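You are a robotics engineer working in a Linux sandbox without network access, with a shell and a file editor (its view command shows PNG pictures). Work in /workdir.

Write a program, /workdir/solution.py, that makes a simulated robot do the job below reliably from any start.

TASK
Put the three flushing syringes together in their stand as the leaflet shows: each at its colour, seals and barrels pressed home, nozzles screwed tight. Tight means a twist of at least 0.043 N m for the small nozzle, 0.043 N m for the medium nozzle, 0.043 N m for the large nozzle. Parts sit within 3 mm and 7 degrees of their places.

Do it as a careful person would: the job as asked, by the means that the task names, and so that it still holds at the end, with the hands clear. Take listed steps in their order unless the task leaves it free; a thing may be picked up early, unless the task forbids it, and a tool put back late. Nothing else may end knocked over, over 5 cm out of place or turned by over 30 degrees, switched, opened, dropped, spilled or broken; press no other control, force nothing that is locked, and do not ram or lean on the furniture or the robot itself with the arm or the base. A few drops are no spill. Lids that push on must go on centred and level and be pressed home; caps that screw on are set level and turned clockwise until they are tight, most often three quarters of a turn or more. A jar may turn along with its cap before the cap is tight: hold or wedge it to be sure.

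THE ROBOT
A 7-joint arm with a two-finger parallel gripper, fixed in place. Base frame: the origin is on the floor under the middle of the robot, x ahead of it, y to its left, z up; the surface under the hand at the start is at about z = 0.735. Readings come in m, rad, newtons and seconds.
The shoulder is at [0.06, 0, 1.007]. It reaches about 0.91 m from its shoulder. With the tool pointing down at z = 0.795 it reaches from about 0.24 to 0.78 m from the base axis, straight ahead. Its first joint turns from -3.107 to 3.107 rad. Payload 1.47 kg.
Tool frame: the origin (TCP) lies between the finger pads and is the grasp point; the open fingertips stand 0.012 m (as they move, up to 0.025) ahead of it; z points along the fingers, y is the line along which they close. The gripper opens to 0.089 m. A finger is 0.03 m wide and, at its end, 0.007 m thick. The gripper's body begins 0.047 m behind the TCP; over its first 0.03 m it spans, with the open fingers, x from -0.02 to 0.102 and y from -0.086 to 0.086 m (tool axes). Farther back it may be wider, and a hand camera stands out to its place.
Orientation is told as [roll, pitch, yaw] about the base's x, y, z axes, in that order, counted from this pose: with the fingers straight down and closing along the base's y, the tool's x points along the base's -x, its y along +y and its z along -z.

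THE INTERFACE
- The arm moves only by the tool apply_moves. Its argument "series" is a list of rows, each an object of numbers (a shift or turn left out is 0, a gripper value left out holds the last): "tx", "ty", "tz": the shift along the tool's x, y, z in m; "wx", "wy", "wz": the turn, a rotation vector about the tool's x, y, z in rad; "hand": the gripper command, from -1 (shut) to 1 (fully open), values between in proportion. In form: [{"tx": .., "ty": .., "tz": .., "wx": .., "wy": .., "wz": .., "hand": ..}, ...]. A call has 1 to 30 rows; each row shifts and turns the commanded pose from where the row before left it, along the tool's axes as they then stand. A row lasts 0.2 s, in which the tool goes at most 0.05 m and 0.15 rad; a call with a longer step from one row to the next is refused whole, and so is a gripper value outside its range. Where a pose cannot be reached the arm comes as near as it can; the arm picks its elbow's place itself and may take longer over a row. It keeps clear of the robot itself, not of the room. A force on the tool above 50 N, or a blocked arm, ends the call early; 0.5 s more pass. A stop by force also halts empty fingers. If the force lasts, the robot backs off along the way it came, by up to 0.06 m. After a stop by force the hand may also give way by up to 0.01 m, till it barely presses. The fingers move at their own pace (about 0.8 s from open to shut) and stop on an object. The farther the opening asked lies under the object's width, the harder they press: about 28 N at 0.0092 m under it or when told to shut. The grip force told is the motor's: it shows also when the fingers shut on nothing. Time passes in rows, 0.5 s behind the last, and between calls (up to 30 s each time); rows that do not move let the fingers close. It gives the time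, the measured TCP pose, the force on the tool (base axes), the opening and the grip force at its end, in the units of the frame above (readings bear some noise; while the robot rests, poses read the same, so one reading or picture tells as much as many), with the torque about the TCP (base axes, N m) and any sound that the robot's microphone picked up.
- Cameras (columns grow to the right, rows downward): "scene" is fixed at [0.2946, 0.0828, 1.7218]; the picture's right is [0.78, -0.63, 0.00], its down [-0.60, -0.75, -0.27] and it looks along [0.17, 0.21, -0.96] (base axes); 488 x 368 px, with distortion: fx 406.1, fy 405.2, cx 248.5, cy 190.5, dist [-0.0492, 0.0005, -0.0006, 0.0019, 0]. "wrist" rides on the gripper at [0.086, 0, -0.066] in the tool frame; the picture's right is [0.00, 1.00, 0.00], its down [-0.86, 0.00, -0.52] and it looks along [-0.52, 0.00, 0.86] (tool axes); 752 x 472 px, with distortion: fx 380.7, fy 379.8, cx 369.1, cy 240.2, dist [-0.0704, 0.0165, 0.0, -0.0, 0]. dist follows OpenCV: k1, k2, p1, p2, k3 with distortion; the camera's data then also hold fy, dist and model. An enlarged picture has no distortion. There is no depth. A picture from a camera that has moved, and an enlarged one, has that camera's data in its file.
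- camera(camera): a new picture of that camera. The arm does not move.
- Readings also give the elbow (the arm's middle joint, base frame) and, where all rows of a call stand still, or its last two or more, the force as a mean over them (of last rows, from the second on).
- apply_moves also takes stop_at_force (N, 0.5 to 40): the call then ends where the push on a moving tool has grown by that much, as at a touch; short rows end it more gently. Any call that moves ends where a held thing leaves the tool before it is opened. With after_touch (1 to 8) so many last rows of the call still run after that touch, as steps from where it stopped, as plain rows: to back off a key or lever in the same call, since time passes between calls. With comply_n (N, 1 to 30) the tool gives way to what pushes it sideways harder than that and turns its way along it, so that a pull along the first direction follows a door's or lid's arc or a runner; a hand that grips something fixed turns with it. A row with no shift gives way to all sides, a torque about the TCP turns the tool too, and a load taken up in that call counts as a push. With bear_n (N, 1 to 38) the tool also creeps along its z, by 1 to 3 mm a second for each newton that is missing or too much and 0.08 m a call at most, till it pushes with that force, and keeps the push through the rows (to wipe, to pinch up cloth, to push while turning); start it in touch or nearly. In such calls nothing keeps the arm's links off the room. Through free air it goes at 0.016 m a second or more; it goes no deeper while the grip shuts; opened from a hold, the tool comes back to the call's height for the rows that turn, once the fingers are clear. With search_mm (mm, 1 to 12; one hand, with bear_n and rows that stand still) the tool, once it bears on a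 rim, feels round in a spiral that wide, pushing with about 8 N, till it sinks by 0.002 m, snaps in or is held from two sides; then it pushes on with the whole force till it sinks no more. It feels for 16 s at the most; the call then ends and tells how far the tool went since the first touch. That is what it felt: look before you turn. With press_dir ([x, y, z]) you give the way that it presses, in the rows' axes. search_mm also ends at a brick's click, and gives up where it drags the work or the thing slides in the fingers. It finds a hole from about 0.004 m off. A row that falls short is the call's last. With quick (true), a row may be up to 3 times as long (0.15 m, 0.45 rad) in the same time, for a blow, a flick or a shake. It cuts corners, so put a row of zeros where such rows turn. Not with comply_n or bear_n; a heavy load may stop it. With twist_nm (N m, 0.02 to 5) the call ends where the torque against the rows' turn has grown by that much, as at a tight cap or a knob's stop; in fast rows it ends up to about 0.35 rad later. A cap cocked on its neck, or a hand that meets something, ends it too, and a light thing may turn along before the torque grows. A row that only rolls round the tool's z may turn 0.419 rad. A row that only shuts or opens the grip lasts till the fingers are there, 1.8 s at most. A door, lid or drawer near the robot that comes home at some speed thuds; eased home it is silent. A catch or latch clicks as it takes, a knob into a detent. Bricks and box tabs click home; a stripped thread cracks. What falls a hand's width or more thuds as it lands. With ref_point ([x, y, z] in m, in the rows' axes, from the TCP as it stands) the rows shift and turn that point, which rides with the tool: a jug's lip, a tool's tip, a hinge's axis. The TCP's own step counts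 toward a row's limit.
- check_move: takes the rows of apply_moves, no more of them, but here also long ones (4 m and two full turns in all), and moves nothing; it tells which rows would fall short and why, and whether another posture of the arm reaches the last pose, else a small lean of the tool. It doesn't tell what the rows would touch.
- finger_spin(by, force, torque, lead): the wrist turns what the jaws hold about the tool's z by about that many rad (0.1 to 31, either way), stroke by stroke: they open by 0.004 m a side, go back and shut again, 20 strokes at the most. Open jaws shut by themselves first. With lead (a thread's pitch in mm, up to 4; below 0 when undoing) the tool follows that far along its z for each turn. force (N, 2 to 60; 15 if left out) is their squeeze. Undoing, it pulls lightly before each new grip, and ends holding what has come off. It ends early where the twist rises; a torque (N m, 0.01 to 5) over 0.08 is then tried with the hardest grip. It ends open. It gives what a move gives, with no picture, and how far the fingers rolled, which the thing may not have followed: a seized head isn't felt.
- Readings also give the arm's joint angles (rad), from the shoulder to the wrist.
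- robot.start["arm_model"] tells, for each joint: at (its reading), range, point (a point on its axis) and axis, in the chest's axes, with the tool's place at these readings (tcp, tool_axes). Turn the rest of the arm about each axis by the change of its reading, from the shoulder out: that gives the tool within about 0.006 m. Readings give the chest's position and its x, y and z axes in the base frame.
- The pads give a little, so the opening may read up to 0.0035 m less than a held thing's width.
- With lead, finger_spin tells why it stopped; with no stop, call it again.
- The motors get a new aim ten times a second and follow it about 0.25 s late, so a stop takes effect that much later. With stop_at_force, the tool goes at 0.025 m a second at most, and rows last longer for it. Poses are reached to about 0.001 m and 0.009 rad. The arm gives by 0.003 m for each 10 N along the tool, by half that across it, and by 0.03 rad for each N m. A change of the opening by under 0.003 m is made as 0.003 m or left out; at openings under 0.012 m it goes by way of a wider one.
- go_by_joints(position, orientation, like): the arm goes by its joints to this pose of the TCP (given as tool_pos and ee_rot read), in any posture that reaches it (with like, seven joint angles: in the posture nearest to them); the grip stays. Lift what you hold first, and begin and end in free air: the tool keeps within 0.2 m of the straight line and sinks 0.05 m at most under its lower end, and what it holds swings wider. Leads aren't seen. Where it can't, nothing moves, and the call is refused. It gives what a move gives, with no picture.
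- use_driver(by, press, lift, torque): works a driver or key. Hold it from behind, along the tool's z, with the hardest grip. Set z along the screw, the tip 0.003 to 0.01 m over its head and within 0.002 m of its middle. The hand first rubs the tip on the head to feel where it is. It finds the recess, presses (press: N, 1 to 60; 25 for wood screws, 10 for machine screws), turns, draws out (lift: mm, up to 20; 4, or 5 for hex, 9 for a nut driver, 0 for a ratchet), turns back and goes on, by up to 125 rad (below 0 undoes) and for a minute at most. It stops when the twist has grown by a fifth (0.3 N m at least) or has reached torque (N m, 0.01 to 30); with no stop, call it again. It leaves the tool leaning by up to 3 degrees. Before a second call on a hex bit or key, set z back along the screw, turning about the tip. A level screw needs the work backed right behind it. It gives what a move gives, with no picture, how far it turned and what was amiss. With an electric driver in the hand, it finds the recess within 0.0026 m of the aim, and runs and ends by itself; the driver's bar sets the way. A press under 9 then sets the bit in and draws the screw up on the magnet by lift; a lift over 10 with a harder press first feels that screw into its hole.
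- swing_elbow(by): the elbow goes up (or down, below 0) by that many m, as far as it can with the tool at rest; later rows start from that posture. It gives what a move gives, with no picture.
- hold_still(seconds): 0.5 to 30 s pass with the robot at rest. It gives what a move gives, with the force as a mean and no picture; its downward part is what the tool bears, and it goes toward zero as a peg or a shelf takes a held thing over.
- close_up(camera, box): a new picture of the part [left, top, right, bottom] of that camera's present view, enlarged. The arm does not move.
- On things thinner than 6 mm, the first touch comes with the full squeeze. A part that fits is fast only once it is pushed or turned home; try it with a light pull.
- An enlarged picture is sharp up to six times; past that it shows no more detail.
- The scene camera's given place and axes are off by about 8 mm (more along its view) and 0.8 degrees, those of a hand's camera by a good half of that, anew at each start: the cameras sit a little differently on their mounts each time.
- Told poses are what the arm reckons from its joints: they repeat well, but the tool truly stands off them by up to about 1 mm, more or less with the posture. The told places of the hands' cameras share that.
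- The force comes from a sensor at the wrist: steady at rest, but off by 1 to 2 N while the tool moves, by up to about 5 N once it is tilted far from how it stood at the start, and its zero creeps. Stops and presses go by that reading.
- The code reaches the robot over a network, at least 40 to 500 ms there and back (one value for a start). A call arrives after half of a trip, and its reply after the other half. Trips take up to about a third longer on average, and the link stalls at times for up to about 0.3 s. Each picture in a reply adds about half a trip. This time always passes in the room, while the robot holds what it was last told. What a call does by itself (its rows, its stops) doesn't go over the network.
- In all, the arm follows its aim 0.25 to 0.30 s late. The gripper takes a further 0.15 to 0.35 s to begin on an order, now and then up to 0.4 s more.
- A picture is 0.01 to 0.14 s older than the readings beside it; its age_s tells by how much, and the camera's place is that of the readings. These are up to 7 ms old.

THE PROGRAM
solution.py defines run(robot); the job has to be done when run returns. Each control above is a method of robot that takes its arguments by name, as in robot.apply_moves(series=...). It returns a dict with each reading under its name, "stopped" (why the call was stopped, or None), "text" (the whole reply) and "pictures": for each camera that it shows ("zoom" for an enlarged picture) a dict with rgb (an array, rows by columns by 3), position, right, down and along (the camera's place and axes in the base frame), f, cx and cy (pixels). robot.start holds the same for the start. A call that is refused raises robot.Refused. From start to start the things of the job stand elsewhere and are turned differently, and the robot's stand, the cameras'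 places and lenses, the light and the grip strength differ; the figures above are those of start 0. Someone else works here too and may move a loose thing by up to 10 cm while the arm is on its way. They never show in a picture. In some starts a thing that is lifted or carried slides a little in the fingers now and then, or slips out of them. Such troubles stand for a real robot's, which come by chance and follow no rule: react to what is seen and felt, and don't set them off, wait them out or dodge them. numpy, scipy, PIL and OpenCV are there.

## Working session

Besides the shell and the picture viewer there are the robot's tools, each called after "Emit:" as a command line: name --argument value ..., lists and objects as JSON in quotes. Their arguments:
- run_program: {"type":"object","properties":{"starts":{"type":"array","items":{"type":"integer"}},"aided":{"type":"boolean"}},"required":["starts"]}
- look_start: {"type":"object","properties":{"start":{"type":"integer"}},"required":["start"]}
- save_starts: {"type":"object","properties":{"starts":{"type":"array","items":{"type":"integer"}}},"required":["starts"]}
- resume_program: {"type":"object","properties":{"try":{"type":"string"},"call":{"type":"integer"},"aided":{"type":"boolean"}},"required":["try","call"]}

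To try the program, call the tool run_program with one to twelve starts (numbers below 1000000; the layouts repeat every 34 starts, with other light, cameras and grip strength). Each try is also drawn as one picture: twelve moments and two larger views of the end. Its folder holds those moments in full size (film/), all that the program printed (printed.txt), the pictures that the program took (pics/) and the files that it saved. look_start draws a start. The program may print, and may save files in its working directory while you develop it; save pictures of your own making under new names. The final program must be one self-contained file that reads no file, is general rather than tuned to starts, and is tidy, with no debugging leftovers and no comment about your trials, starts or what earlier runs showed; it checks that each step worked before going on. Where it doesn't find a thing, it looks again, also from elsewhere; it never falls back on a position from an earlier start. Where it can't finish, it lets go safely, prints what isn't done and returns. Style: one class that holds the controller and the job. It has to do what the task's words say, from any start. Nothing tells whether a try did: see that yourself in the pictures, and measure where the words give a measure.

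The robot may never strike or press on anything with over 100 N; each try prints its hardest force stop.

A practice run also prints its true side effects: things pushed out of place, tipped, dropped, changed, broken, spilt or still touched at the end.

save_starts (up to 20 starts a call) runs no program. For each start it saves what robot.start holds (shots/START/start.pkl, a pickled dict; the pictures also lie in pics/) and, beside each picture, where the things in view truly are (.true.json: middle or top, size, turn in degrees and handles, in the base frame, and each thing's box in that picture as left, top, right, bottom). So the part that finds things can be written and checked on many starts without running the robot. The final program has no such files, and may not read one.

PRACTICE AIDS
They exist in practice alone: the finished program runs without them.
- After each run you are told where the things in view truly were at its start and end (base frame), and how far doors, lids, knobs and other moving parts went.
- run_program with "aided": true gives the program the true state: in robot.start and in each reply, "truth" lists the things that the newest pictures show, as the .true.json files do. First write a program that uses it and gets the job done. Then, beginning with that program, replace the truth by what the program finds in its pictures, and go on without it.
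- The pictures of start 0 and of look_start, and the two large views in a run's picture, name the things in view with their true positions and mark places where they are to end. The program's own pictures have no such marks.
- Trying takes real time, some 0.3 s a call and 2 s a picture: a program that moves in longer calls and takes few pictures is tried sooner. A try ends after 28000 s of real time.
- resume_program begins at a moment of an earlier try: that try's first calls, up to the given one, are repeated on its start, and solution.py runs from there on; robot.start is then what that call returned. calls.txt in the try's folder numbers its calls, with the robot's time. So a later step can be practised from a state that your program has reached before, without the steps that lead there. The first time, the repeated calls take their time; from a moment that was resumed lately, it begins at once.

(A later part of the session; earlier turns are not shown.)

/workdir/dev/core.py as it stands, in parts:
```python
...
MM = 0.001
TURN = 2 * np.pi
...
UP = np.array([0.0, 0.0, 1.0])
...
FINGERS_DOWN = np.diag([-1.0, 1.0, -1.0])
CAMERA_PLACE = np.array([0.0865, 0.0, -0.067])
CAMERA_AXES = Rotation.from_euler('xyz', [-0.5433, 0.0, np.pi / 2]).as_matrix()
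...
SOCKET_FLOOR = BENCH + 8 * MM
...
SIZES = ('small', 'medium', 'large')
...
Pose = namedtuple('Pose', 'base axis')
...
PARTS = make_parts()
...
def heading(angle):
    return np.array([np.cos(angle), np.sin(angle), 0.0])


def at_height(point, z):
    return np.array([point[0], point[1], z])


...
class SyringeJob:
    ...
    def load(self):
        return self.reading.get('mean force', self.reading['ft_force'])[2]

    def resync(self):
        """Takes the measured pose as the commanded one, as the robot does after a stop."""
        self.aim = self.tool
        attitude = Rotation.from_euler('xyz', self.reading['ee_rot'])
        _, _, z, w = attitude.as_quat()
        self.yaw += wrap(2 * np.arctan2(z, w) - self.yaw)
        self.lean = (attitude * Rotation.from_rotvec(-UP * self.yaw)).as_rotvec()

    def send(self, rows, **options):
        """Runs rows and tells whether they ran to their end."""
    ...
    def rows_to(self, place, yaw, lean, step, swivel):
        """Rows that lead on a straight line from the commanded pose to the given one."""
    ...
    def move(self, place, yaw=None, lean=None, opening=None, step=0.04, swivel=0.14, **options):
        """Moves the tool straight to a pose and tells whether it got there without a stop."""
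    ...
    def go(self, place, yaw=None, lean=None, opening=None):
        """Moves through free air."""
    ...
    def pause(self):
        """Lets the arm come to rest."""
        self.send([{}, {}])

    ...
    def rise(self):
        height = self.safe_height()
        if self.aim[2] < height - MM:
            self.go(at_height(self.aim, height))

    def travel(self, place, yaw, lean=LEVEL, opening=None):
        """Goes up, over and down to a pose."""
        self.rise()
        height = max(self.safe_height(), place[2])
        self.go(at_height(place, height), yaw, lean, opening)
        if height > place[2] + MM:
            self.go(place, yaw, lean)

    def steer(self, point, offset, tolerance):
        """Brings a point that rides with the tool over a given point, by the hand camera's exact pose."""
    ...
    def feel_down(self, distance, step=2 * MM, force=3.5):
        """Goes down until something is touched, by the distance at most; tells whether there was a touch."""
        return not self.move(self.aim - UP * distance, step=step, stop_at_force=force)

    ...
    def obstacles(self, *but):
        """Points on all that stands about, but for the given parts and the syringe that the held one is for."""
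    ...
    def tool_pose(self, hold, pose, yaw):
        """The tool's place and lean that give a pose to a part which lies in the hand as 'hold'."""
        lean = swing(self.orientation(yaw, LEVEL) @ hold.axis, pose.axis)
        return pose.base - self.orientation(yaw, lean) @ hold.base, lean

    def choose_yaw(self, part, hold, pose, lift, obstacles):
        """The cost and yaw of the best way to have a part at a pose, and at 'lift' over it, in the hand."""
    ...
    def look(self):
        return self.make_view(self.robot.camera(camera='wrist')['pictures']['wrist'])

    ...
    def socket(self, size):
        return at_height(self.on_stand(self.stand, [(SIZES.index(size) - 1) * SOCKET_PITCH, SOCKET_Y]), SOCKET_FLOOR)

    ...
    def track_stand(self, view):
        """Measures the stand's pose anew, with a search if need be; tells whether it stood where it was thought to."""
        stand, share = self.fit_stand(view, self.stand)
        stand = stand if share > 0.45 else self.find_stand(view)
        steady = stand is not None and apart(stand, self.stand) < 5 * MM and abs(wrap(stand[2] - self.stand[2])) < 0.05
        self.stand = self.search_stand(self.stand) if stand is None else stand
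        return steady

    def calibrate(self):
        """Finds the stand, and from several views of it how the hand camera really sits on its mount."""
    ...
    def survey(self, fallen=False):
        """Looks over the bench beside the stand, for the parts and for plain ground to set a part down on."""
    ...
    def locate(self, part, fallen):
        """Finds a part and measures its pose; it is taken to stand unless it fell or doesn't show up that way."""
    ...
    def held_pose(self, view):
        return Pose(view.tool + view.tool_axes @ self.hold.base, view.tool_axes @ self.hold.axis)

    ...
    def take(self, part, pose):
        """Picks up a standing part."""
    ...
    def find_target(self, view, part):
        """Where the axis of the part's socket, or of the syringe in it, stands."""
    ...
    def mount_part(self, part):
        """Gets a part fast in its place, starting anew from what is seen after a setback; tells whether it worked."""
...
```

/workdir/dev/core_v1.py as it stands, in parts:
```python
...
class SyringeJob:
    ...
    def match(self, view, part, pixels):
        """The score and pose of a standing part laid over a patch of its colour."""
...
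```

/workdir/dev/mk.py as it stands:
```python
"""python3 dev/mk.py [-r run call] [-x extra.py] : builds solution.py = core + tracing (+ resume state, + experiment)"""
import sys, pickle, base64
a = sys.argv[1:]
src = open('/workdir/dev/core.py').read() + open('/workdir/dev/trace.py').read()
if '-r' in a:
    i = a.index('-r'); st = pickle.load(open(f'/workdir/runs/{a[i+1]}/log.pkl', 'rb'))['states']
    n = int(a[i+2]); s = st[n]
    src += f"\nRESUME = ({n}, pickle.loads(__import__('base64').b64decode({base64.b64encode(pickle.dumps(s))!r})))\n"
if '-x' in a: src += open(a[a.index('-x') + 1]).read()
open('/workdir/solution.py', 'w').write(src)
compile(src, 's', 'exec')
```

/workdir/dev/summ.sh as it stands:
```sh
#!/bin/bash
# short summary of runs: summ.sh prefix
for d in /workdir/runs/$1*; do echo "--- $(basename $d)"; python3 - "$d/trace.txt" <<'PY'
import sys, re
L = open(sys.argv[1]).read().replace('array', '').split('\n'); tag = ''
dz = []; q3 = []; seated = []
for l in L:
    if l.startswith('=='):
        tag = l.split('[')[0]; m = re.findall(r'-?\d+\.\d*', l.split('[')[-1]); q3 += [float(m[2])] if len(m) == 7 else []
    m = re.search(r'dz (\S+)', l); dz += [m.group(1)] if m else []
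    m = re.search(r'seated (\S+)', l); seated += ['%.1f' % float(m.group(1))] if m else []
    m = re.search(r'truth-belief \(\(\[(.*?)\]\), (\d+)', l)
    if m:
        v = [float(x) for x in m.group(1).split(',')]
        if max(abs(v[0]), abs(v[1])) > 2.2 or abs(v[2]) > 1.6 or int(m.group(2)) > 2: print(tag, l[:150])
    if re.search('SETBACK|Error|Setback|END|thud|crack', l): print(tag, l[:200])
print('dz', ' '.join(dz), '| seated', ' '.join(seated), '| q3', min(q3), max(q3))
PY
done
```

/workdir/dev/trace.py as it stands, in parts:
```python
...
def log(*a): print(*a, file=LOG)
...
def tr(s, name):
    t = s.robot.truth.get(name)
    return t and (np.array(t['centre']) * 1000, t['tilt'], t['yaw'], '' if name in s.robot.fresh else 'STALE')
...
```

```bash
cd /workdir; dev/summ.sh 031 2>&1 | cut -c1-230; grep -B6 -A6 SETBACK runs/031_start75/trace.txt | sed 's/array//g' | cut -c1-220
```

```text
--- 031_start70
== #622 t863 screw large nozzle  END t 937.5 cpu 22.79499165
dz 0.3 0.5 0.5 0.4 0.3 0.6 1.0 0.4 1.3 0.3 -0.0 0.2 | seated 0.0 0.3 0.4 0.4 0.3 0.3 6.9 0.2 1.0 -0.1 -0.4 0.2 | q3 -0.25 1.07
--- 031_start71
== #139 t173 seat small seal    in hand  gap 0.0177 truth-belief (([-0.08,  1.  , -2.47]), 0, '')
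== #380 t444 seat medium barrel    in hand SLID [1.54 0.   2.66] tilt -1.2 gap 0.0275 truth-belief (([0.95, 1.19, 3.35]), 1, '')
== #641 t776 seat large nozzle    in hand SLID [ 0.2   0.   -3.54] tilt -0.9 gap 0.0189 truth-belief (([ 0.81,  1.24, -4.67]), 0, '')
== #665 t799 screw large nozzle  END t 872.5 cpu 27.322247114
dz -0.7 -0.6 -0.7 -0.9 -0.6 -0.4 0.3 -0.8 0.2 -1.4 -1.0 -1.3 | seated -0.8 -0.4 -0.2 -1.8 -0.5 0.7 5.2 0.5 0.3 -1.8 -1.5 -0.0 | q3 -0.25 1.43
--- 031_start72
== #347 t364 seat large barrel    in hand  gap 0.0331 truth-belief (([ 0.58, -2.25,  0.61]), 0, '')
== #583 t620 screw large nozzle  END t 685.0 cpu 23.072195883000003
dz 0.3 -0.7 1.0 -0.1 -0.2 -0.5 0.1 0.1 0.7 0.4 0.0 0.4 | seated -0.2 -0.8 0.8 -0.5 0.0 -0.0 5.9 0.7 0.3 -0.1 -0.0 0.5 | q3 -0.95 0.93
--- 031_start73
== #619 t760 screw large nozzle  END t 827.1 cpu 23.421553747
dz -0.4 0.1 0.4 0.1 -0.0 -0.0 0.3 0.5 0.7 -0.3 0.1 0.3 | seated -0.4 0.0 0.2 -0.3 -0.2 -0.2 5.5 -0.1 0.4 -0.4 -0.2 0.3 | q3 -1.03 0.58
--- 031_start74
== #390 t397 seat large barrel    in hand  gap 0.0331 truth-belief (([ 2.22, -0.15,  0.18]), 0, '')
== #637 t663 screw large nozzle  END t 729.8 cpu 22.35759923
dz 0.3 0.9 0.9 1.0 0.8 0.4 0.3 0.1 0.1 0.8 1.4 0.9 | seated -0.0 0.8 1.0 0.8 0.9 0.4 5.6 -0.0 -0.2 0.5 1.2 1.0 | q3 -0.07 0.53
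--- 031_start75
== #216 t224 locate large seal  SETBACK the fingers did not close on the large seal 230 clock: 239.9 tool_pos: [0.2024, 0.3889, 0.7653] ee_rot: [-0.002, 0.002, 0.719] ft_force: [-0.2, -0.1, 0.2] mean force: [-0.11, -0.04, 0.08]  N
== #696 t734 screw large nozzle  END t 791.3 cpu 29.790812405
dz -0.3 0.2 0.4 -0.2 -0.2 -0.5 -0.1 1.1 -0.5 -0.5 -0.1 -0.2 -0.2 | seated -0.4 -0.0 0.3 -3.2 -0.3 -0.3 7.2 0.6 0.8 -0.4 -0.3 0.0 | q3 -0.99 1.42
--- 031_start76
== #627 t652 screw large nozzle  END t 721.6 cpu 23.968282614
dz 0.2 0.2 0.5 -0.1 -0.0 0.1 0.5 -0.4 0.4 0.5 0.1 0.2 | seated -0.2 0.0 0.0 -0.3 -0.1 0.3 6.6 -0.8 -0.1 0.2 -0.1 0.3 | q3 0.02 0.73
--- 031_start77
== #658 t759 screw large nozzle  END t 826.8 cpu 23.595321529
dz 0.1 -0.0 0.2 0.8 1.0 0.6 0.8 0.6 0.5 0.1 0.6 0.3 | seated -0.0 -0.2 -0.0 0.6 -0.6 0.6 6.6 0.4 0.1 -0.1 0.5 0.7 | q3 0.01 0.97
--- 031_start78
== #69 t94 seat medium plunger    in hand SLID [-0.32 -0.    2.98] tilt 0.2 gap 0.0191 truth-belief (([-1.73, -0.73,  2.96]), 0, '')
== #673 t792 screw large nozzle  END t 868.4 cpu 28.408375103999997
dz -0.1 0.1 0.4 -0.3 0.1 0.2 0.6 -0.4 0.0 -0.0 0.7 0.5 | seated 0.1 -0.1 0.2 -0.5 -0.0 0.2 5.4 -0.6 -0.4 -0.5 -0.7 0.3 | q3 -0.31 0.67
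--- 031_start79
== #119 t141 seat large plunger    in hand SLID [1.71 0.   3.92] tilt -1.0 gap 0.024 truth-belief (([0.49, 1.19, 3.8 ]), 1, '')
== #353 t356 seat medium barrel    in hand SLID [0.2  0.   5.18] tilt -0.1 gap 0.0275 truth-belief (([-0.63,  0.73,  6.2 ]), 0, '')
== #640 t654 screw large nozzle  END t 710.5 cpu 36.600017721
dz 1.0 1.0 0.8 1.1 1.0 1.0 0.9 1.4 0.8 0.4 1.2 1.1 | seated 1.3 0.9 0.5 0.9 0.4 0.9 7.0 0.9 0.5 0.3 0.9 1.0 | q3 -0.98 1.29
--- 031_start80
== #659 t741 screw large nozzle  END t 803.8 cpu 22.730053342999998
dz 0.0 0.1 -0.1 -0.1 0.1 0.3 0.5 0.3 0.5 0.0 0.2 0.4 | seated -0.1 -0.1 -0.3 -0.1 -0.0 0.5 6.2 -0.2 0.3 -0.1 0.4 0.5 | q3 -0.09 1.01
--- 031_start81
== #656 t637 screw large nozzle  END t 698.8 cpu 25.000090968000002
dz 0.5 0.8 0.7 0.7 0.7 0.5 0.8 0.0 0.8 0.4 0.1 0.6 | seated 0.3 0.6 0.5 0.3 1.3 0.4 5.3 -0.2 0.5 0.1 -0.2 0.6 | q3 -0.11 1.1
      #210 t214 {'stop_at_force': 3.5} 7 [415.8 268.5 887.1] [0.003, 0.0, 0.148] F [-0.2, -0.1, 1.1] Tz 0.01 gap 0.0  stopped in row 5: the force on the tool changed by as much as was asked; th
      #211 t215  1 [416.7 268.7 886.6] [0.005, -0.003, 0.149] F [-0.8, -0.5, 8.3] Tz 0.01 gap 0.0  
      #212 t216  1 [417.3 269.6 885.7] [0.004, -0.003, 0.149] F [-1.5, -1.5, 16.1] Tz 0.02 gap 0.0 snap 
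== #216 t224 locate large seal [ 0.79 -0.34 -0.12  2.14 -0.04  1.34 -2.6 ]
  located (([201.8 , 389.47, 744.73]), 0) dz -0.5 (([203., 389., 745.]), 0, -52.0, '')
      #227 t237 {'stop_at_force': 4} 4 [203.7 389.2 766.4] [-0.002, 0.002, 0.719] F [-0.1, 0.1, 0.2] Tz 0.0 gap 0.0481  
SETBACK the fingers did not close on the large seal 230 clock: 239.9 tool_pos: [0.2024, 0.3889, 0.7653] ee_rot: [-0.002, 0.002, 0.719] ft_force: [-0.2, -0.1, 0.2] mean force: [-0.11, -0.04, 0.08]  None None
== #230 t240 free hand [ 0.87  0.23  0.33  2.45 -0.16  0.48 -2.52]
== #237 t249 survey [ 0.8  -0.35 -0.12  2.15 -0.04  1.33 -2.6 ]
   large seal [(1.0, (([201.8 , 389.47, 744.73]), 0)), (0.97, (([229.34, 476.74, 745.25]), 0)), (0.89, (([548.77, 173.92, 745.25]), 0)), (0.74, (([494.62, 244.6 , 761.45]), 0))] (([231., 476., 745.]), 0, -62.0, '')
== #243 t260 locate large seal (fallen) [ 1.02  0.02  0.23  1.93 -0.01  1.2  -2.64]
  inspected (([201.8 , 389.47, 744.73]), 0) -> None (([231., 476., 745.]), 0, -62.0, '')
  inspected (([229.38, 476.55, 745.25]), 0) -> (([229.16, 476.37, 745.24]), 0) (([231., 476., 745.]), 0, -62.0, '')
```

```bash
cd /workdir; for r in 75 71; do grep -B3 -A14 'seat small seal' runs/031_start$r/trace.txt | sed 's/array//g' | cut -c1-200; echo; done; grep -h 'in hand' runs/031_start71/trace.txt runs/031_start79/trace.txt runs/031_start78/trace.txt | sed 's/array//g' | cut -c1-120
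```

```text
  located (([319.14, 482.5 , 745.07]), 0) dz -0.2 (([321., 482., 745.]), 0, -52.0, '')
      #143 t154 {'stop_at_force': 4} 4 [320.1 481.5 765.9] [-0.002, 0.0, 0.581] F [0.1, -0.2, -0.2] Tz 0.02 gap 0.038  
  hold [-0.51  0.   27.63] [-0. -0. -1.] gap 0.0177 rel yaw -0.50 lean 0 
== #147 t156 seat small seal [ 0.45  0.64  0.69  1.89 -0.56  0.81 -2.28]
  in hand  gap 0.0177 truth-belief (([-0.79, -0.39, -1.24]), 0, '')
  target (([480.74, 215.21, 743.  ]), ([-0.36, -0.03,  0.  ])) (([482., 215., 793.]), 0, -98.0, '')
      #161 t169 {'stop_at_force': 3.5} 7 [482.8 214.9 863. ] [-0.003, 0.002, -0.026] F [0.4, 0.0, 0.6] Tz 0.02 gap 0.0188  stopped in row 7: the force on the tool changed by as much as was asked; th
  seated -3.2129343438150606 (([483., 215., 845.]), 1, -89.0, '')
== #164 t171 press small seal [-0.14  0.19  0.63  2.17 -0.15  0.83 -2.53]
      #170 t177 {'stop_at_force': 3.5} 7 [481.9 214.6 875.9] [-0.003, 0.002, -0.026] F [0.0, 0.0, 0.7] Tz 0.01 gap 0.0  stopped in row 3: the force on the tool changed by as much as was asked; th
      #171 t178  1 [483.1 215.3 875.7] [-0.002, -0.003, -0.026] F [-0.5, -0.4, 7.2] Tz 0.01 gap 0.0  
      #172 t179  1 [482.9 215.4 874.5] [0.0, -0.005, -0.028] F [-0.9, -0.6, 11.6] Tz 0.01 gap 0.0 snap 
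== #174 t181 locate medium seal [-0.16  0.08  0.65  2.11 -0.06  0.96 -2.6 ]
  located (([260.34, 435.96, 745.05]), 0) dz -0.2 (([262., 435., 745.]), 0, -52.0, '')
      #185 t193 {'stop_at_force': 4} 4 [262.2 436.4 765.7] [0.002, -0.005, 0.635] F [0.2, -0.5, 0.0] Tz 0.01 gap 0.0435  
  hold [ 0.01  0.   27.74] [-0.01  0.   -1.  ] gap 0.0215 rel yaw -0.50 lean 0 
== #190 t196 seat medium seal [ 0.22  0.55  0.93  2.17 -0.68  0.74 -2.16]
  in hand  gap 0.0215 truth-belief (([-1.1 , -0.46, -0.73]), 1, '')

  located (([341.38, 525.77, 744.36]), 0) dz -0.9 (([341., 527., 745.]), 0, -52.0, '')
      #134 t169 {'stop_at_force': 4} 4 [339.2 527.5 764.8] [0.004, 0.0, 0.581] F [0.0, -0.3, -0.3] Tz 0.01 gap 0.0381  
  hold [-0.38  0.   28.1 ] [-0.  0. -1.] gap 0.0177 rel yaw -0.50 lean 0 
== #139 t173 seat small seal [ 0.63  0.74  0.55  1.67 -0.47  0.87 -2.35]
  in hand  gap 0.0177 truth-belief (([-0.08,  1.  , -2.47]), 0, '')
  target (([463.94, 450.48, 743.  ]), ([-0.4 , -0.26,  0.  ])) (([464., 452., 793.]), 0, -76.0, '')
      #160 t194 {'stop_at_force': 3.5} 7 [463.3 452.2 864.5] [0.002, 0.0, 0.342] F [0.2, -0.4, 0.8] Tz 0.01 gap 0.0189  stopped in row 7: the force on the tool changed by as much as was asked; th
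  seated -1.8289372096552403 (([464., 453., 845.]), 0, -68.0, '')
== #163 t196 press small seal [ 0.41  0.62  0.55  1.58 -0.36  1.05 -2.43]
      #169 t203 {'stop_at_force': 3.5} 7 [462.5 452.1 874.7] [0.004, 0.0, 0.342] F [0.1, 0.0, 0.5] Tz 0.01 gap 0.0  stopped in row 5: the force on the tool changed by as much as was asked; th
      #170 t204  1 [462.9 452.9 874.4] [0.005, -0.003, 0.342] F [-0.5, -0.6, 5.2] Tz 0.01 gap 0.0  
      #171 t205  1 [463.4 453.1 874.4] [0.007, -0.007, 0.342] F [-0.8, -0.7, 10.8] Tz 0.02 gap 0.0  
      #172 t206  1 [463.4 453.7 874.3] [0.009, -0.012, 0.342] F [-0.4, -1.2, 15.5] Tz 0.01 gap 0.0  
      #173 t207  1 [463.2 453.3 874.1] [0.009, -0.017, 0.34] F [-0.3, -0.6, 19.6] Tz 0.0 gap 0.0  
      #174 t208  1 [462.6 452.3 873.2] [0.009, -0.016, 0.342] F [-2.8, -2.3, 25.3] Tz 0.0 gap 0.0 snap 
== #176 t210 locate medium seal [ 0.4   0.57  0.58  1.5  -0.33  1.17 -2.44]
  located (([282.33, 479.73, 744.66]), 0) dz -0.6 (([282., 481., 745.]), 0, -52.0, '')
      #187 t224 {'stop_at_force': 4} 4 [281.7 480.4 764.9] [-0.009, -0.003, 0.639] F [0.0, -0.2, 0.0] Tz 0.01 gap 0.0435  

  in hand  gap 0.0148 truth-belief (([-0.13,  0.7 , -0.64]), 1, '')
  in hand  gap 0.0192 truth-belief (([ 0.92,  1.25, -0.42]), 1, '')
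  in hand  gap 0.0245 truth-belief (([ 0.67,  1.2 , -0.47]), 1, '')
  in hand  gap 0.0177 truth-belief (([-0.08,  1.  , -2.47]), 0, '')
  in hand  gap 0.0216 truth-belief (([ 0.35,  1.02, -0.7 ]), 0, '')
  in hand  gap 0.026 truth-belief (([0.33, 0.78, 0.96]), 0, '')
  in hand  gap 0.0284 truth-belief (([0.75, 0.56, 0.15]), 0, '')
  in hand  gap 0.0284 truth-belief (([1.11, 0.45, 0.79]), 0, '')
  in hand  gap 0.0284 truth-belief (([0.94, 1.32, 0.07]), 0, '')
  in hand  gap 0.0284 truth-belief (([0.45, 0.85, 0.8 ]), 0, '')
  in hand  gap 0.0284 truth-belief (([0.25, 0.81, 0.78]), 0, '')
  in hand  gap 0.0284 truth-belief (([0.99, 0.86, 1.02]), 0, '')
  in hand  gap 0.024 truth-belief (([-0.17,  1.26, -0.11]), 0, '')
  in hand SLID [1.54 0.   2.66] tilt -1.2 gap 0.0275 truth-belief (([0.95, 1.19, 3.35]), 1, '')
  in hand  gap 0.0328 truth-belief (([0.82, 0.17, 0.43]), 1, '')
  in hand  gap 0.0156 truth-belief (([-0.46,  1.43, -1.13]), 0, '')
  in hand  gap 0.0172 truth-belief (([ 0.71,  1.37, -1.21]), 0, '')
  in hand SLID [ 0.2   0.   -3.54] tilt -0.9 gap 0.0189 truth-belief (([ 0.81,  1.24, -4.67]), 0, '')
  in hand  gap 0.0149 truth-belief (([0.31, 1.33, 0.94]), 0, '')
  in hand  gap 0.0192 truth-belief (([-0.56,  0.36,  0.45]), 0, '')
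  in hand SLID [1.71 0.   3.92] tilt -1.0 gap 0.024 truth-belief (([0.49, 1.19, 3.8 ]), 1, '')
  in hand  gap 0.0173 truth-belief (([0.48, 1.12, 0.57]), 0, '')
  in hand  gap 0.0213 truth-belief (([0.04, 0.83, 0.1 ]), 0, '')
  in hand  gap 0.0259 truth-belief (([-0.86,  1.22,  0.25]), 0, '')
  in hand  gap 0.0284 truth-belief (([0.04, 0.86, 0.62]), 0, '')
  in hand  gap 0.0284 truth-belief (([-0.62,  0.81,  0.67]), 0, '')
  in hand  gap 0.0235 truth-belief (([0.96, 1.09, 0.55]), 0, '')
  in hand SLID [0.2  0.   5.18] tilt -0.1 gap 0.0275 truth-belief (([-0.63,  0.73,  6.2 ]), 0, '')
  in hand  gap 0.0324 truth-belief (([-0.58,  1.11,  1.22]), 0, '')
  in hand  gap 0.0159 truth-belief (([0.81, 1.38, 0.41]), 0, '')
  in hand  gap 0.0173 truth-belief (([0.28, 1.06, 0.61]), 0, '')
  in hand  gap 0.0189 truth-belief (([-0.11,  0.66,  0.48]), 0, '')
  in hand  gap 0.0189 truth-belief (([-0.39,  1.48,  0.52]), 0, '')
  in hand  gap 0.0189 truth-belief (([-0.07,  1.01,  1.19]), 0, '')
  in hand  gap 0.0148 truth-belief (([-0.67, -0.99, -0.21]), 0, '')
  in hand SLID [-0.32 -0.    2.98] tilt 0.2 gap 0.0191 truth-belief (([-1.73, -0.73,  2.96]), 0, '')
  in hand  gap 0.0245 truth-belief (([-0.42,  0.16, -0.43]), 0, '')
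  in hand  gap 0.0176 truth-belief (([-0.68, -0.15, -0.73]), 0, '')
  in hand  gap 0.0212 truth-belief (([-1.18,  0.06,  0.16]), 0, '')
  in hand  gap 0.0259 truth-belief (([-1.2 , -0.97, -0.61]), 0, '')
  in hand  gap 0.0284 truth-belief (([-0.44, -0.05, -0.36]), 0, '')
  in hand  gap 0.0284 truth-belief (([-1.02, -0.35,  0.03]), 0, '')
  in hand  gap 0.0241 truth-belief (([-1.23,  0.34, -0.16]), 0, '')
  in hand  gap 0.0281 truth-belief (([-0.95, -0.65, -0.75]), 0, '')
  in hand  gap 0.0331 truth-belief (([-0.59, -0.96, -0.67]), 0, '')
  in hand  gap 0.0155 truth-belief (([-0.69, -0.07, -0.66]), 0, '')
  in hand  gap 0.0173 truth-belief (([-1.21,  0.27, -0.93]), 0, '')
  in hand  gap 0.0187 truth-belief (([-0.47, -0.77,  0.29]), 0, '')
```

```bash
cd /workdir; sed -n '/locate small barrel/,/locate medium barrel/p' runs/031_start71/trace.txt | sed 's/array//g; s/stopped in row/row/; s/: the force on the tool changed.*//' | cut -c1-170; for d in runs/031_* runs/026_*; do echo -n "$(basename $d): "; python3 - $d/trace.txt <<'E'
import sys,re
t=open(sys.argv[1]).read().split('== #')
print(' '.join(str(s.count('  target')) for s in t if re.match(r'\d+ t\d+ seat',s)))
E
done
```

```text
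== #320 t370 locate small barrel [ 0.84 -0.34 -0.05  2.14 -0.02  1.34 -2.62]
  located (([597.79,  94.2 , 787.76]), 0) dz 0.3 (([597.,  95., 788.]), 0, -38.0, '')
      #331 t385 {'stop_at_force': 4} 10 [596.1  95.7 821.5] [-0.002, 0.0, -0.33] F [0.6, -0.3, -0.1] Tz 0.01 gap 0.0435  
  hold [ 0.28 -0.   83.51] [-0. -0. -1.] gap 0.024 rel yaw -0.50 lean 0 
== #336 t389 seat small barrel [ 0.29  0.41 -0.13  1.9   0.07  0.84 -2.68]
  in hand  gap 0.024 truth-belief (([-0.17,  1.26, -0.11]), 0, '')
  target (([464.85, 451.13, 743.  ]), ([-0.15, -0.05,  0.  ])) (([465., 452., 793.]), 0, -76.0, '')
      #347 t402 {'stop_at_force': 7} 9 [464.1 452.2 920.2] [0.0, 0.0, 0.339] F [0.4, 0.0, 0.4] Tz 0.01 gap 0.024  
      #348 t407 {'stop_at_force': 4.5} 19 [464.3 452.7 856. ] [0.0, -0.002, 0.337] F [0.1, -0.4, 2.2] Tz 0.0 gap 0.024  row 19
  seated 5.200339297161093 (([464., 453., 822.]), 0, 0.0, '')
== #351 t410 press small barrel [ 0.73  0.57  0.14  1.58 -0.09  0.99 -2.58]
      #357 t417 {'stop_at_force': 3.5} 7 [463.9 452.4 893.6] [0.0, 0.0, 0.337] F [0.2, -0.1, 2.0] Tz 0.0 gap 0.0  row 6
      #358 t418  1 [464.3 452.7 892.7] [0.002, -0.003, 0.337] F [0.3, -0.3, 5.1] Tz 0.01 gap 0.0  
      #359 t419  1 [464.7 453.  892.2] [0.004, -0.009, 0.337] F [0.3, -0.5, 8.9] Tz 0.01 gap 0.0  
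      #360 t420  1 [464.1 453.7 890.5] [0.006, -0.01, 0.337] F [0.6, -0.7, 12.4] Tz 0.0 gap 0.0  
      #361 t421  1 [464.4 452.9 889.7] [0.007, -0.015, 0.337] F [0.5, -0.4, 16.0] Tz 0.0 gap 0.0  
      #362 t422  1 [464.5 452.7 886.1] [0.007, -0.015, 0.337] F [0.5, -0.2, 15.7] Tz 0.01 gap 0.0 snap 
== #364 t425 locate medium barrel [ 0.71  0.5   0.18  1.49 -0.09  1.15 -2.58]
031_start70: 1 1 1 1 1 1 1 1 1 1 1 1
031_start71: 1 1 1 1 1 4 1 1 1 1 1 1
031_start72: 1 1 1 1 1 1 1 1 1 1 1 1
031_start73: 1 1 1 1 1 1 1 1 1 1 1 1
031_start74: 1 1 1 1 2 1 1 1 1 1 1 1
031_start75: 1 1 1 1 1 2 1 1 2 1 1 1
031_start76: 1 1 1 1 1 1 1 1 1 1 1 1
031_start77: 1 1 1 1 1 2 1 1 1 1 1 1
031_start78: 1 1 1 1 1 2 1 1 1 1 1 1
031_start79: 1 1 1 1 1 2 1 1 1 1 1 2
031_start80: 1 1 1 1 1 4 1 1 1 1 1 1
031_start81: 1 1 1 1 1 4 1 1 1 1 1 1
026_start12: 1 1 1 1 1 1 1 1 1 1 1 1
026_start16: 1 1 1 1 1 1 1 1 1 1 1 1
026_start17: 1 1 1 1 1 1 1 1 1 1 1 1
026_start18: 1 1 1 1 2 1 1 1 1 1 1 1
026_start19: 1 1 1 1 1 1 1 1 1 1 1 1
026_start34: 1 1 1 1 1 1 1 1 1 1 1 1
026_start35: 1 1 1 1 1 1 1 1 1 1 1 1
026_start36: 1 1 1 1 1 1 1 1 1 1 1 1
026_start37: 1 1 1 1 1 1 1 1 1 1 1 1
026_start38: 1 1 1 1 2 1 1 1 1 1 1 1
026_start39: 1 1 1 1 1 1 1 1 2 1 1 1
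026_start6: 1 1 1 1 1 1 1 1 1 1 1 1
```

```bash
cd /workdir; for r in 71 81 77; do sed -n '/seat large seal/,/press large seal/p' runs/031_start$r/trace.txt | sed 's/array//g; s/stopped in row/row/; s/: the force on the tool changed.*//' | cut -c1-170; echo; done; for r in 34 35 36; do sed -n '/seat large seal/,/press large seal/p' runs/026_start$r/trace.txt | sed 's/array//g; s/stopped in row/row/; s/: the force on the tool changed.*//' | cut -c1-170; done
```

```text
== #253 t303 seat large seal [ 0.25  0.74  0.99  1.99 -0.82  0.88 -2.1 ]
  in hand  gap 0.026 truth-belief (([0.33, 0.78, 0.96]), 0, '')
  target (([423.42, 286.93, 743.  ]), ([-0.15, -0.19,  0.  ])) (([422., 287., 805.]), 0, -82.0, '')
      #267 t318 {'stop_at_force': 3.5} 7 [423.3 288.8 894.4] [-0.002, -0.003, 0.17] F [0.3, -0.3, 0.3] Tz 0.0 gap 0.0284  row 4
  in hand  gap 0.0284 truth-belief (([0.75, 0.56, 0.15]), 0, '')
  in hand  gap 0.0284 truth-belief (([1.11, 0.45, 0.79]), 0, '')
  target (([423.57, 287.04, 743.  ]), ([-0.14, -0.21,  0.  ])) (([422., 287., 805.]), 0, -82.0, '')
      #281 t330 {'stop_at_force': 3.5} 7 [423.5 288.3 894.3] [0.005, 0.002, 0.169] F [0.2, 0.2, 0.3] Tz 0.0 gap 0.0284  row 4
  in hand  gap 0.0284 truth-belief (([0.94, 1.32, 0.07]), 0, '')
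  in hand  gap 0.0284 truth-belief (([0.45, 0.85, 0.8 ]), 0, '')
  target (([423.68, 286.83, 743.  ]), ([-0.06, -0.17,  0.  ])) (([422., 287., 805.]), 0, -82.0, '')
      #292 t339 {'stop_at_force': 3.5} 7 [424.7 288.4 895.9] [-0.002, -0.003, 0.169] F [0.8, -0.2, 0.7] Tz 0.0 gap 0.0284  row 4
  in hand  gap 0.0284 truth-belief (([0.25, 0.81, 0.78]), 0, '')
  in hand  gap 0.0284 truth-belief (([0.99, 0.86, 1.02]), 0, '')
  target (([423.47, 287.01, 743.  ]), ([-0.07, -0.17,  0.  ])) (([422., 287., 805.]), 0, -82.0, '')
      #303 t348 {'stop_at_force': 3.5} 7 [422.  288.4 891.1] [-0.002, -0.005, 0.167] F [0.7, 0.0, 1.1] Tz 0.0 gap 0.0284  row 6
  seated 0.6654035884036263 (([422., 288., 870.]), 0, -79.0, '')
== #306 t351 press large seal [-0.68  0.39  1.43  2.17 -0.48  0.96 -2.28]

== #224 t224 seat large seal [ 0.01  0.28  1.04  2.48 -0.47  0.57 -2.29]
  in hand  gap 0.0263 truth-belief (([-1.  , -0.76,  0.38]), 0, '')
  target (([478.92, 341.43, 743.  ]), ([-0.07,  0.36,  0.  ])) (([479., 341., 805.]), 0, -70.0, '')
      #238 t235 {'stop_at_force': 3.5} 7 [480.8 341.6 893.7] [-0.003, -0.003, 0.18] F [-0.4, 0.0, -0.2] Tz 0.01 gap 0.0283  row 4
  in hand  gap 0.0283 truth-belief (([-0.47, -1.  ,  0.16]), 0, '')
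  in hand  gap 0.0283 truth-belief (([-0.22, -1.18,  0.67]), 0, '')
  target (([479.  , 341.81, 743.  ]), ([-0.05,  0.32,  0.  ])) (([479., 341., 805.]), 0, -70.0, '')
      #258 t248 {'stop_at_force': 3.5} 7 [481.1 342.6 893.9] [-0.003, -0.003, 0.18] F [-0.1, 0.2, 0.4] Tz 0.01 gap 0.0283  row 5
  in hand  gap 0.0283 truth-belief (([-0.61, -0.85, -0.15]), 0, '')
  in hand  gap 0.0283 truth-belief (([-0.78, -0.  , -0.05]), 1, '')
  target (([478.92, 341.4 , 743.  ]), ([-0.04,  0.34,  0.  ])) (([479., 341., 805.]), 0, -70.0, '')
      #279 t261 {'stop_at_force': 3.5} 7 [482.1 341.4 895.3] [0.002, 0.003, 0.188] F [-0.2, -0.1, 0.1] Tz 0.01 gap 0.0283  row 4
  in hand  gap 0.0283 truth-belief (([-0.47, -0.72,  0.12]), 1, '')
  in hand  gap 0.0283 truth-belief (([-0.96, -1.01,  0.38]), 0, '')
  target (([478.91, 341.58, 743.  ]), ([-0.04,  0.35,  0.  ])) (([479., 341., 805.]), 0, -70.0, '')
      #300 t274 {'stop_at_force': 3.5} 7 [480.1 341.4 890.8] [-0.003, -0.004, 0.18] F [-0.6, 0.3, 0.2] Tz 0.02 gap 0.0283  row 7
  seated 0.43090208741060343 (([479., 341., 870.]), 0, -67.0, '')
== #303 t277 press large seal [-0.09  0.46  0.88  1.85 -0.42  1.02 -2.35]

== #240 t272 seat large seal [ 0.18  0.39  0.97  2.37 -0.56  0.62 -2.23]
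  in hand  gap 0.0265 truth-belief (([-0.03,  1.32, -0.12]), 0, '')
  target (([538.28, 211.83, 743.  ]), ([-0.18, -0.11,  0.  ])) (([538., 212., 805.]), 0, -92.0, '')
      #254 t287 {'stop_at_force': 3.5} 7 [539.4 213.2 893.9] [0.005, -0.011, -0.087] F [-0.4, -0.7, -0.1] Tz -0.02 gap 0.0285  row 5
  in hand  gap 0.0285 truth-belief (([-0.19,  0.94,  0.64]), 0, '')
  in hand  gap 0.0285 truth-belief (([0.57, 0.94, 0.51]), 0, '')
  target (([538.34, 211.72, 743.  ]), ([-0.16, -0.09,  0.  ])) (([538., 212., 805.]), 0, -92.0, '')
      #275 t304 {'stop_at_force': 3.5} 7 [539.1 212.8 891. ] [0.002, -0.004, -0.085] F [-0.2, -0.1, 0.9] Tz -0.01 gap 0.0285  row 6
  seated 0.5715326278440541 (([538., 212., 870.]), 0, -93.0, '')
== #278 t307 press large seal [-0.35  0.37  0.84  1.93 -0.33  0.98 -2.4 ]

== #225 t235 seat large seal [ 0.33  0.56  0.76  2.05 -0.58  0.74 -2.24]
  in hand  gap 0.0263 truth-belief (([ 0.88, -0.7 , -0.47]), 0, '')
  target (([365.5 , 299.47, 743.  ]), ([-0.31,  0.04,  0.  ])) (([364., 299., 805.]), 0, -61.0, '')
      #244 t251 {'stop_at_force': 3.5} 7 [363.5 299.4 890.7] [-0.002, -0.008, 0.27] F [0.1, -0.1, 0.7] Tz -0.01 gap 0.0283  row 6
  seated -0.16482700828455987 (([365., 299., 870.]), 0, -57.0, '')
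== #247 t253 press large seal [-0.13 -0.07  0.91  2.33  0.07  0.85 -2.69]
== #225 t235 seat large seal [-0.2   0.39  1.19  2.47 -0.66  0.63 -2.16]
  in hand  gap 0.026 truth-belief (([ 0.87, -0.47,  0.42]), 0, '')
  target (([437.24, 338.23, 743.  ]), ([-0.18, -0.21,  0.  ])) (([436., 337., 805.]), 0, -50.0, '')
      #238 t246 {'stop_at_force': 3.5} 7 [437.5 337.7 890.3] [-0.002, 0.002, 0.231] F [-0.2, 0.3, 1.0] Tz 0.0 gap 0.028  row 5
  seated 0.29411282555937 (([437., 338., 870.]), 0, -40.0, '')
== #241 t249 press large seal [-0.34  0.49  1.19  1.99 -0.53  1.03 -2.27]
== #241 t292 seat large seal [ 0.52  0.55  0.59  1.98 -0.45  0.74 -2.34]
  in hand  gap 0.0265 truth-belief (([-0.68,  1.05, -0.19]), 0, '')
  target (([410.8 , 350.22, 743.  ]), ([ 0.19, -0.13,  0.  ])) (([411., 351., 805.]), 0, -65.0, '')
      #261 t313 {'stop_at_force': 3.5} 7 [411.2 351.2 890.8] [0.003, -0.005, 0.291] F [-0.1, -0.4, 1.0] Tz 0.01 gap 0.0284  row 5
  seated 0.05359428668573474 (([412., 352., 870.]), 0, -64.0, '')
== #264 t315 press large seal [ 0.19  0.21  0.62  2.06 -0.15  0.91 -2.53]
```

```bash
cd /workdir; cat > dev/t_seat.py <<'E'
import sys, pickle, glob, re, numpy as np
sys.path.insert(0, '/workdir/dev')
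from core import *
np.set_printoptions(precision=1, suppress=True, linewidth=200)
import core, __main__
J = SyringeJob.__new__(SyringeJob)
rows = []
for d in sorted(sum([glob.glob(f'runs/{p}*') for p in sys.argv[2:]], [])):
    L = pickle.load(open(d + '/log.pkl', 'rb'))['pics']
    txt = open(d + '/trace.txt').read()
    for sec in txt.split('== #'):
        m = re.match(r'\d+ t\d+ seat (\w+) (\w+)', sec)
        if not m or m.group(2) != sys.argv[1]: continue
        size, kind = m.groups(); part = PARTS[kind, size]
        targets = [np.array([float(v) for v in t.split(',')]) for t in re.findall(r'target \(array\(\[(.*?)\]', sec)]
        stops = [int(n) for n in re.findall(r'#(\d+) t\d+ \{.stop_at_force.*stopped in row', sec)]
        for k, (n, tg) in enumerate(zip(stops, targets)):
            after = [p for p in L if p['n'] == n + 1][0]; before = [p for p in L if p['n'] < n and p['cam'] == 'wrist'][-1]
            out = []
            for p in (before, after):
                pic = p['pic']; u, _, v = np.linalg.svd(np.array([pic['right'], pic['down'], pic['along']]).T); ta = u @ v @ CAMERA_AXES.T
                tool = np.array(pic['position']) - ta @ CAMERA_PLACE
                base = tool + ta @ p['hold'][0]; R = ta @ FINGERS_DOWN
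                T = {t['name']: np.array(t['centre']) for t in p['truth']}
                below = T.get(size + ' plunger'); me = T.get(part.name)
                out.append(((base * 1000 - tg) @ R)[:2]); out.append(((me - below) * 1000 @ R)[:2] if me is not None and below is not None else np.full(2, np.nan))
            ok = k == len(stops) - 1
            rows.append((size, ok, k, *np.concatenate(out), base[2] * 1000 - 743 - part.seat * 1000))
            if not ok or k or '-v' in sys.argv: print(d[5:], size, k, 'ok' if ok else 'NO', 'before belief', out[0], 'true', out[1], 'after belief', out[2], 'true', out[3], 'dz %.1f' % rows[-1][-1])
for size in SIZES:
    for ok in (True, False):
        a = np.array([r[3:] for r in rows if r[0] == size and r[1] == ok and r[2] == 0], float)
        if len(a): print(size, ok, len(a), 'mean', np.nanmean(a, 0), 'sd', np.nanstd(a, 0))
E
python3 dev/t_seat.py seal 031; python3 dev/t_seat.py seal 026
```

```text
031_start71 large 0 NO before belief [0.5 0. ] true [1.4 0.7] after belief [1.  0.3] true [ 0.3 -0.2] dz 3.8
031_start71 large 1 NO before belief [-0.5  0.6] true [1.  1.1] after belief [0.3 0.2] true [0.  1.3] dz 3.7
031_start71 large 2 NO before belief [ 2.1 -0.5] true [2.5 0.5] after belief [ 2.3 -0.2] true [3.4 0.3] dz 5.4
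031_start71 large 3 ok before belief [-1.1 -0.6] true [-0.7 -0. ] after belief [-0.3  0. ] true [ 0.3 -0.2] dz 0.7
031_start74 medium 0 NO before belief [0. 1.] true [0.8 0.1] after belief [0.3 1.2] true [1.  1.1] dz 3.4
031_start74 medium 1 ok before belief [-0.3 -0.8] true [-0.2 -1.4] after belief [ 0.  -0.1] true [-0.1 -0.3] dz 0.9
031_start75 large 0 NO before belief [-1.8  0.1] true [-1.3  1.4] after belief [-0.5  1. ] true [-0.3  1. ] dz 2.9
031_start75 large 1 ok before belief [ 0.8 -0.2] true [0.3 1. ] after belief [-0.6  0.2] true [-0.1 -0. ] dz -0.3
031_start77 large 0 NO before belief [1.7 0.8] true [0.8 1.3] after belief [1.9 0.8] true [1.8 0.4] dz 3.3
031_start77 large 1 ok before belief [-0.1  1.3] true [0.2 1.3] after belief [ 0.4 -0.3] true [0.2 0. ] dz 0.6
031_start78 large 0 NO before belief [-0.1 -0.2] true [0.2 0.1] after belief [0.9 0.8] true [0.4 1. ] dz 3.3
031_start78 large 1 ok before belief [ 0.1 -0.2] true [-0.  -0.9] after belief [ 0.5 -0. ] true [0.2 0.1] dz 0.2
031_start79 large 0 NO before belief [-0.7 -1. ] true [-0. -0.] after belief [0.4 0.5] true [-0. -0.] dz 4.3
031_start79 large 1 ok before belief [-0.1 -0.1] true [-0. -0.] after belief [0.2 0.5] true [-0.  0.] dz 0.9
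031_start80 large 0 NO before belief [-0.3 -0.3] true [ 1.  -0.5] after belief [0.  0.3] true [ 0.  -0.3] dz 3.6
031_start80 large 1 NO before belief [0.3 1. ] true [1.  0.2] after belief [1.1 1. ] true [1.  0.1] dz 3.7
031_start80 large 2 NO before belief [ 2.4 -0.1] true [ 3.2 -0.9] after belief [ 2.1 -0.7] true [ 3.1 -0.9] dz 5.1
031_start80 large 3 ok before belief [-1.1 -0.5] true [ 0.  -1.2] after belief [-0.5 -0.4] true [ 0.2 -0.2] dz 0.5
031_start81 large 0 NO before belief [ 1.1 -0.5] true [ 1.3 -0.4] after belief [ 1.1 -0.1] true [ 1.3 -0.4] dz 3.8
031_start81 large 1 NO before belief [ 1.  -0.2] true [1.5 0.6] after belief [1.  0.4] true [ 1.3 -0.4] dz 3.5
031_start81 large 2 NO before belief [0.9 0.8] true [2.  0.7] after belief [1.1 0. ] true [ 1.8 -0.3] dz 4.8
031_start81 large 3 ok before belief [-1.4 -0.3] true [-1.6  0.1] after belief [ 0.2 -0.2] true [ 0.3 -0.2] dz 0.4
small True 12 mean [ 0.3  0.  -0.   0.   0.7  0.1  0.4  0.1 -0.3] sd [1.5 0.4 0.8 0.7 1.5 0.3 0.8 0.4 1.1]
medium True 11 mean [-0.4 -0.1 -0.1 -0.2  0.   0.   0.1 -0.1  0. ] sd [0.9 0.6 1.  0.8 0.8 0.5 0.6 0.5 0.5]
medium False 1 mean [0.  1.  0.8 0.1 0.3 1.2 1.  1.1 3.4] sd [0. 0. 0. 0. 0. 0. 0. 0. 0.]
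large True 5 mean [-0.1  0.1 -0.1  0.2  0.3  0.1  0.1  0.3  0.2] sd [0.6 0.4 0.7 0.4 0.6 0.4 0.3 0.4 0.2]
large False 7 mean [ 0.1 -0.1  0.5  0.4  0.7  0.5  0.5  0.2  3.6] sd [1.1 0.5 0.9 0.7 0.7 0.4 0.7 0.6 0.4]
026_start18 medium 0 NO before belief [0.1 0.3] true [ 1.  -0.3] after belief [0.6 0.4] true [0.4 1. ] dz 3.0
026_start18 medium 1 ok before belief [-0.3 -0.1] true [ 1.  -0.4] after belief [0.1 0.5] true [0.4 1. ] dz 0.2
026_start38 medium 0 NO before belief [ 0.1 -0.6] true [ 0.7 -1.5] after belief [ 0.6 -0.1] true [ 1.  -0.5] dz 3.3
026_start38 medium 1 ok before belief [ 0.1 -0.4] true [ 1.  -0.5] after belief [-0.1 -0.4] true [ 0.7 -1.4] dz 0.6
small True 12 mean [ 0.  -0.  -0.1 -0.1  0.1  0.  -0.1  0.1  0.2] sd [0.6 0.3 0.9 0.6 0.5 0.3 0.6 0.3 0.6]
medium True 10 mean [0.2 0.1 0.3 0.2 0.4 0.1 0.1 0.2 0.1] sd [0.6 0.3 1.  0.7 0.6 0.3 0.5 0.4 0.5]
medium False 2 mean [ 0.1 -0.2  0.8 -0.9  0.6  0.2  0.7  0.2  3.2] sd [0.  0.4 0.1 0.6 0.  0.3 0.3 0.7 0.2]
large True 12 mean [-0.  -0.2 -0.  -0.2  0.2 -0.1  0.3  0.2  0.2] sd [0.5 0.4 0.7 0.4 0.8 0.4 0.7 0.5 0.2]
```

```bash
cd /workdir; cat > dev/x9.py <<'E'

def main(s):
    """ways to get a seal that rests on the peg's chamfer down"""
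    s.calibrate(); s.survey()
    rng = np.random.default_rng(int(s.stand[0] * 1e5) + 1); size = 'large'
    s.mount_part(PARTS['plunger', size]); part = PARTS['seal', size]
    s.take(part, s.locate(part, False)); floor = s.socket(size)
    _, yaw = s.choose_yaw(part, s.hold, Pose(floor + UP * part.seat, UP), 0.03, s.obstacles(part))
    above, lean = s.tool_pose(s.hold, Pose(floor + UP * (part.mouth + 0.02), UP), yaw)
    s.travel(above, yaw, lean); s.pause(); view = s.look(); s.track_stand(view); t0 = s.find_target(view, part)
    dz = lambda: (s.held_pose(s.look()).base[2] - SOCKET_FLOOR - part.seat) * 1000
    for i in range(15):
        off = rng.uniform(1, 2.5) * MM * heading(rng.uniform(0, TURN)); target = t0 + off
        place, lean = s.tool_pose(s.hold, Pose(target + UP * (part.mouth + 3 * MM), UP), yaw)
        s.go(place, yaw, lean); s.steer(target, s.hold.base, 0.7 * MM); zero = s.load
        s.feel_down(0.0137); a = dz(); pl = tr(s, 'large plunger'); me = tr(s, part.name); b = c = None; t1 = s.robot.clock; m = i % 3
        if a > 2.5:
            if m == 0:
                s.send([{}, {}, {}], bear_n=8, search_mm=3); log(s.reading['text'].replace('\n', ' | ')[-420:]); s.resync()
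            elif m == 1:
                rest = s.aim; angles = np.arange(24) * np.pi / 4
                pts = [rest - UP * min(2.2, 0.8 * (k + 1)) * MM + heading(g) * min(0.6 + 0.12 * k, 2.5) * MM for k, g in enumerate(angles)] + [rest - UP * 2.2 * MM]
                rows = []
                for p in pts: rows += s.rows_to(p, s.yaw, s.lean, 1, 1); s.aim = p
                s.send(rows)
            else:
                s.feel_down(0.006, force=8)
            b = dz(); s.feel_down(0.006); c = dz()
        log('TRIAL', 'search wiggle force'.split()[m], 'off', off[:2] * 1000, 'true', (me[0] - pl[0])[:2], 'dz %.1f' % a, b and '%.1f %.1f' % (b, c), 'plunger', tr(s, 'large plunger')[:2], 'seal z', tr(s, part.name)[0][2], 't %.0f' % (s.robot.clock - t1), s.snapped)
        if s.snapped: break
        s.move(at_height(s.aim, place[2] + 0.004), step=0.02)
    s.rise()
E
python3 dev/mk.py -x dev/x9.py
```

```text
(no output)
```

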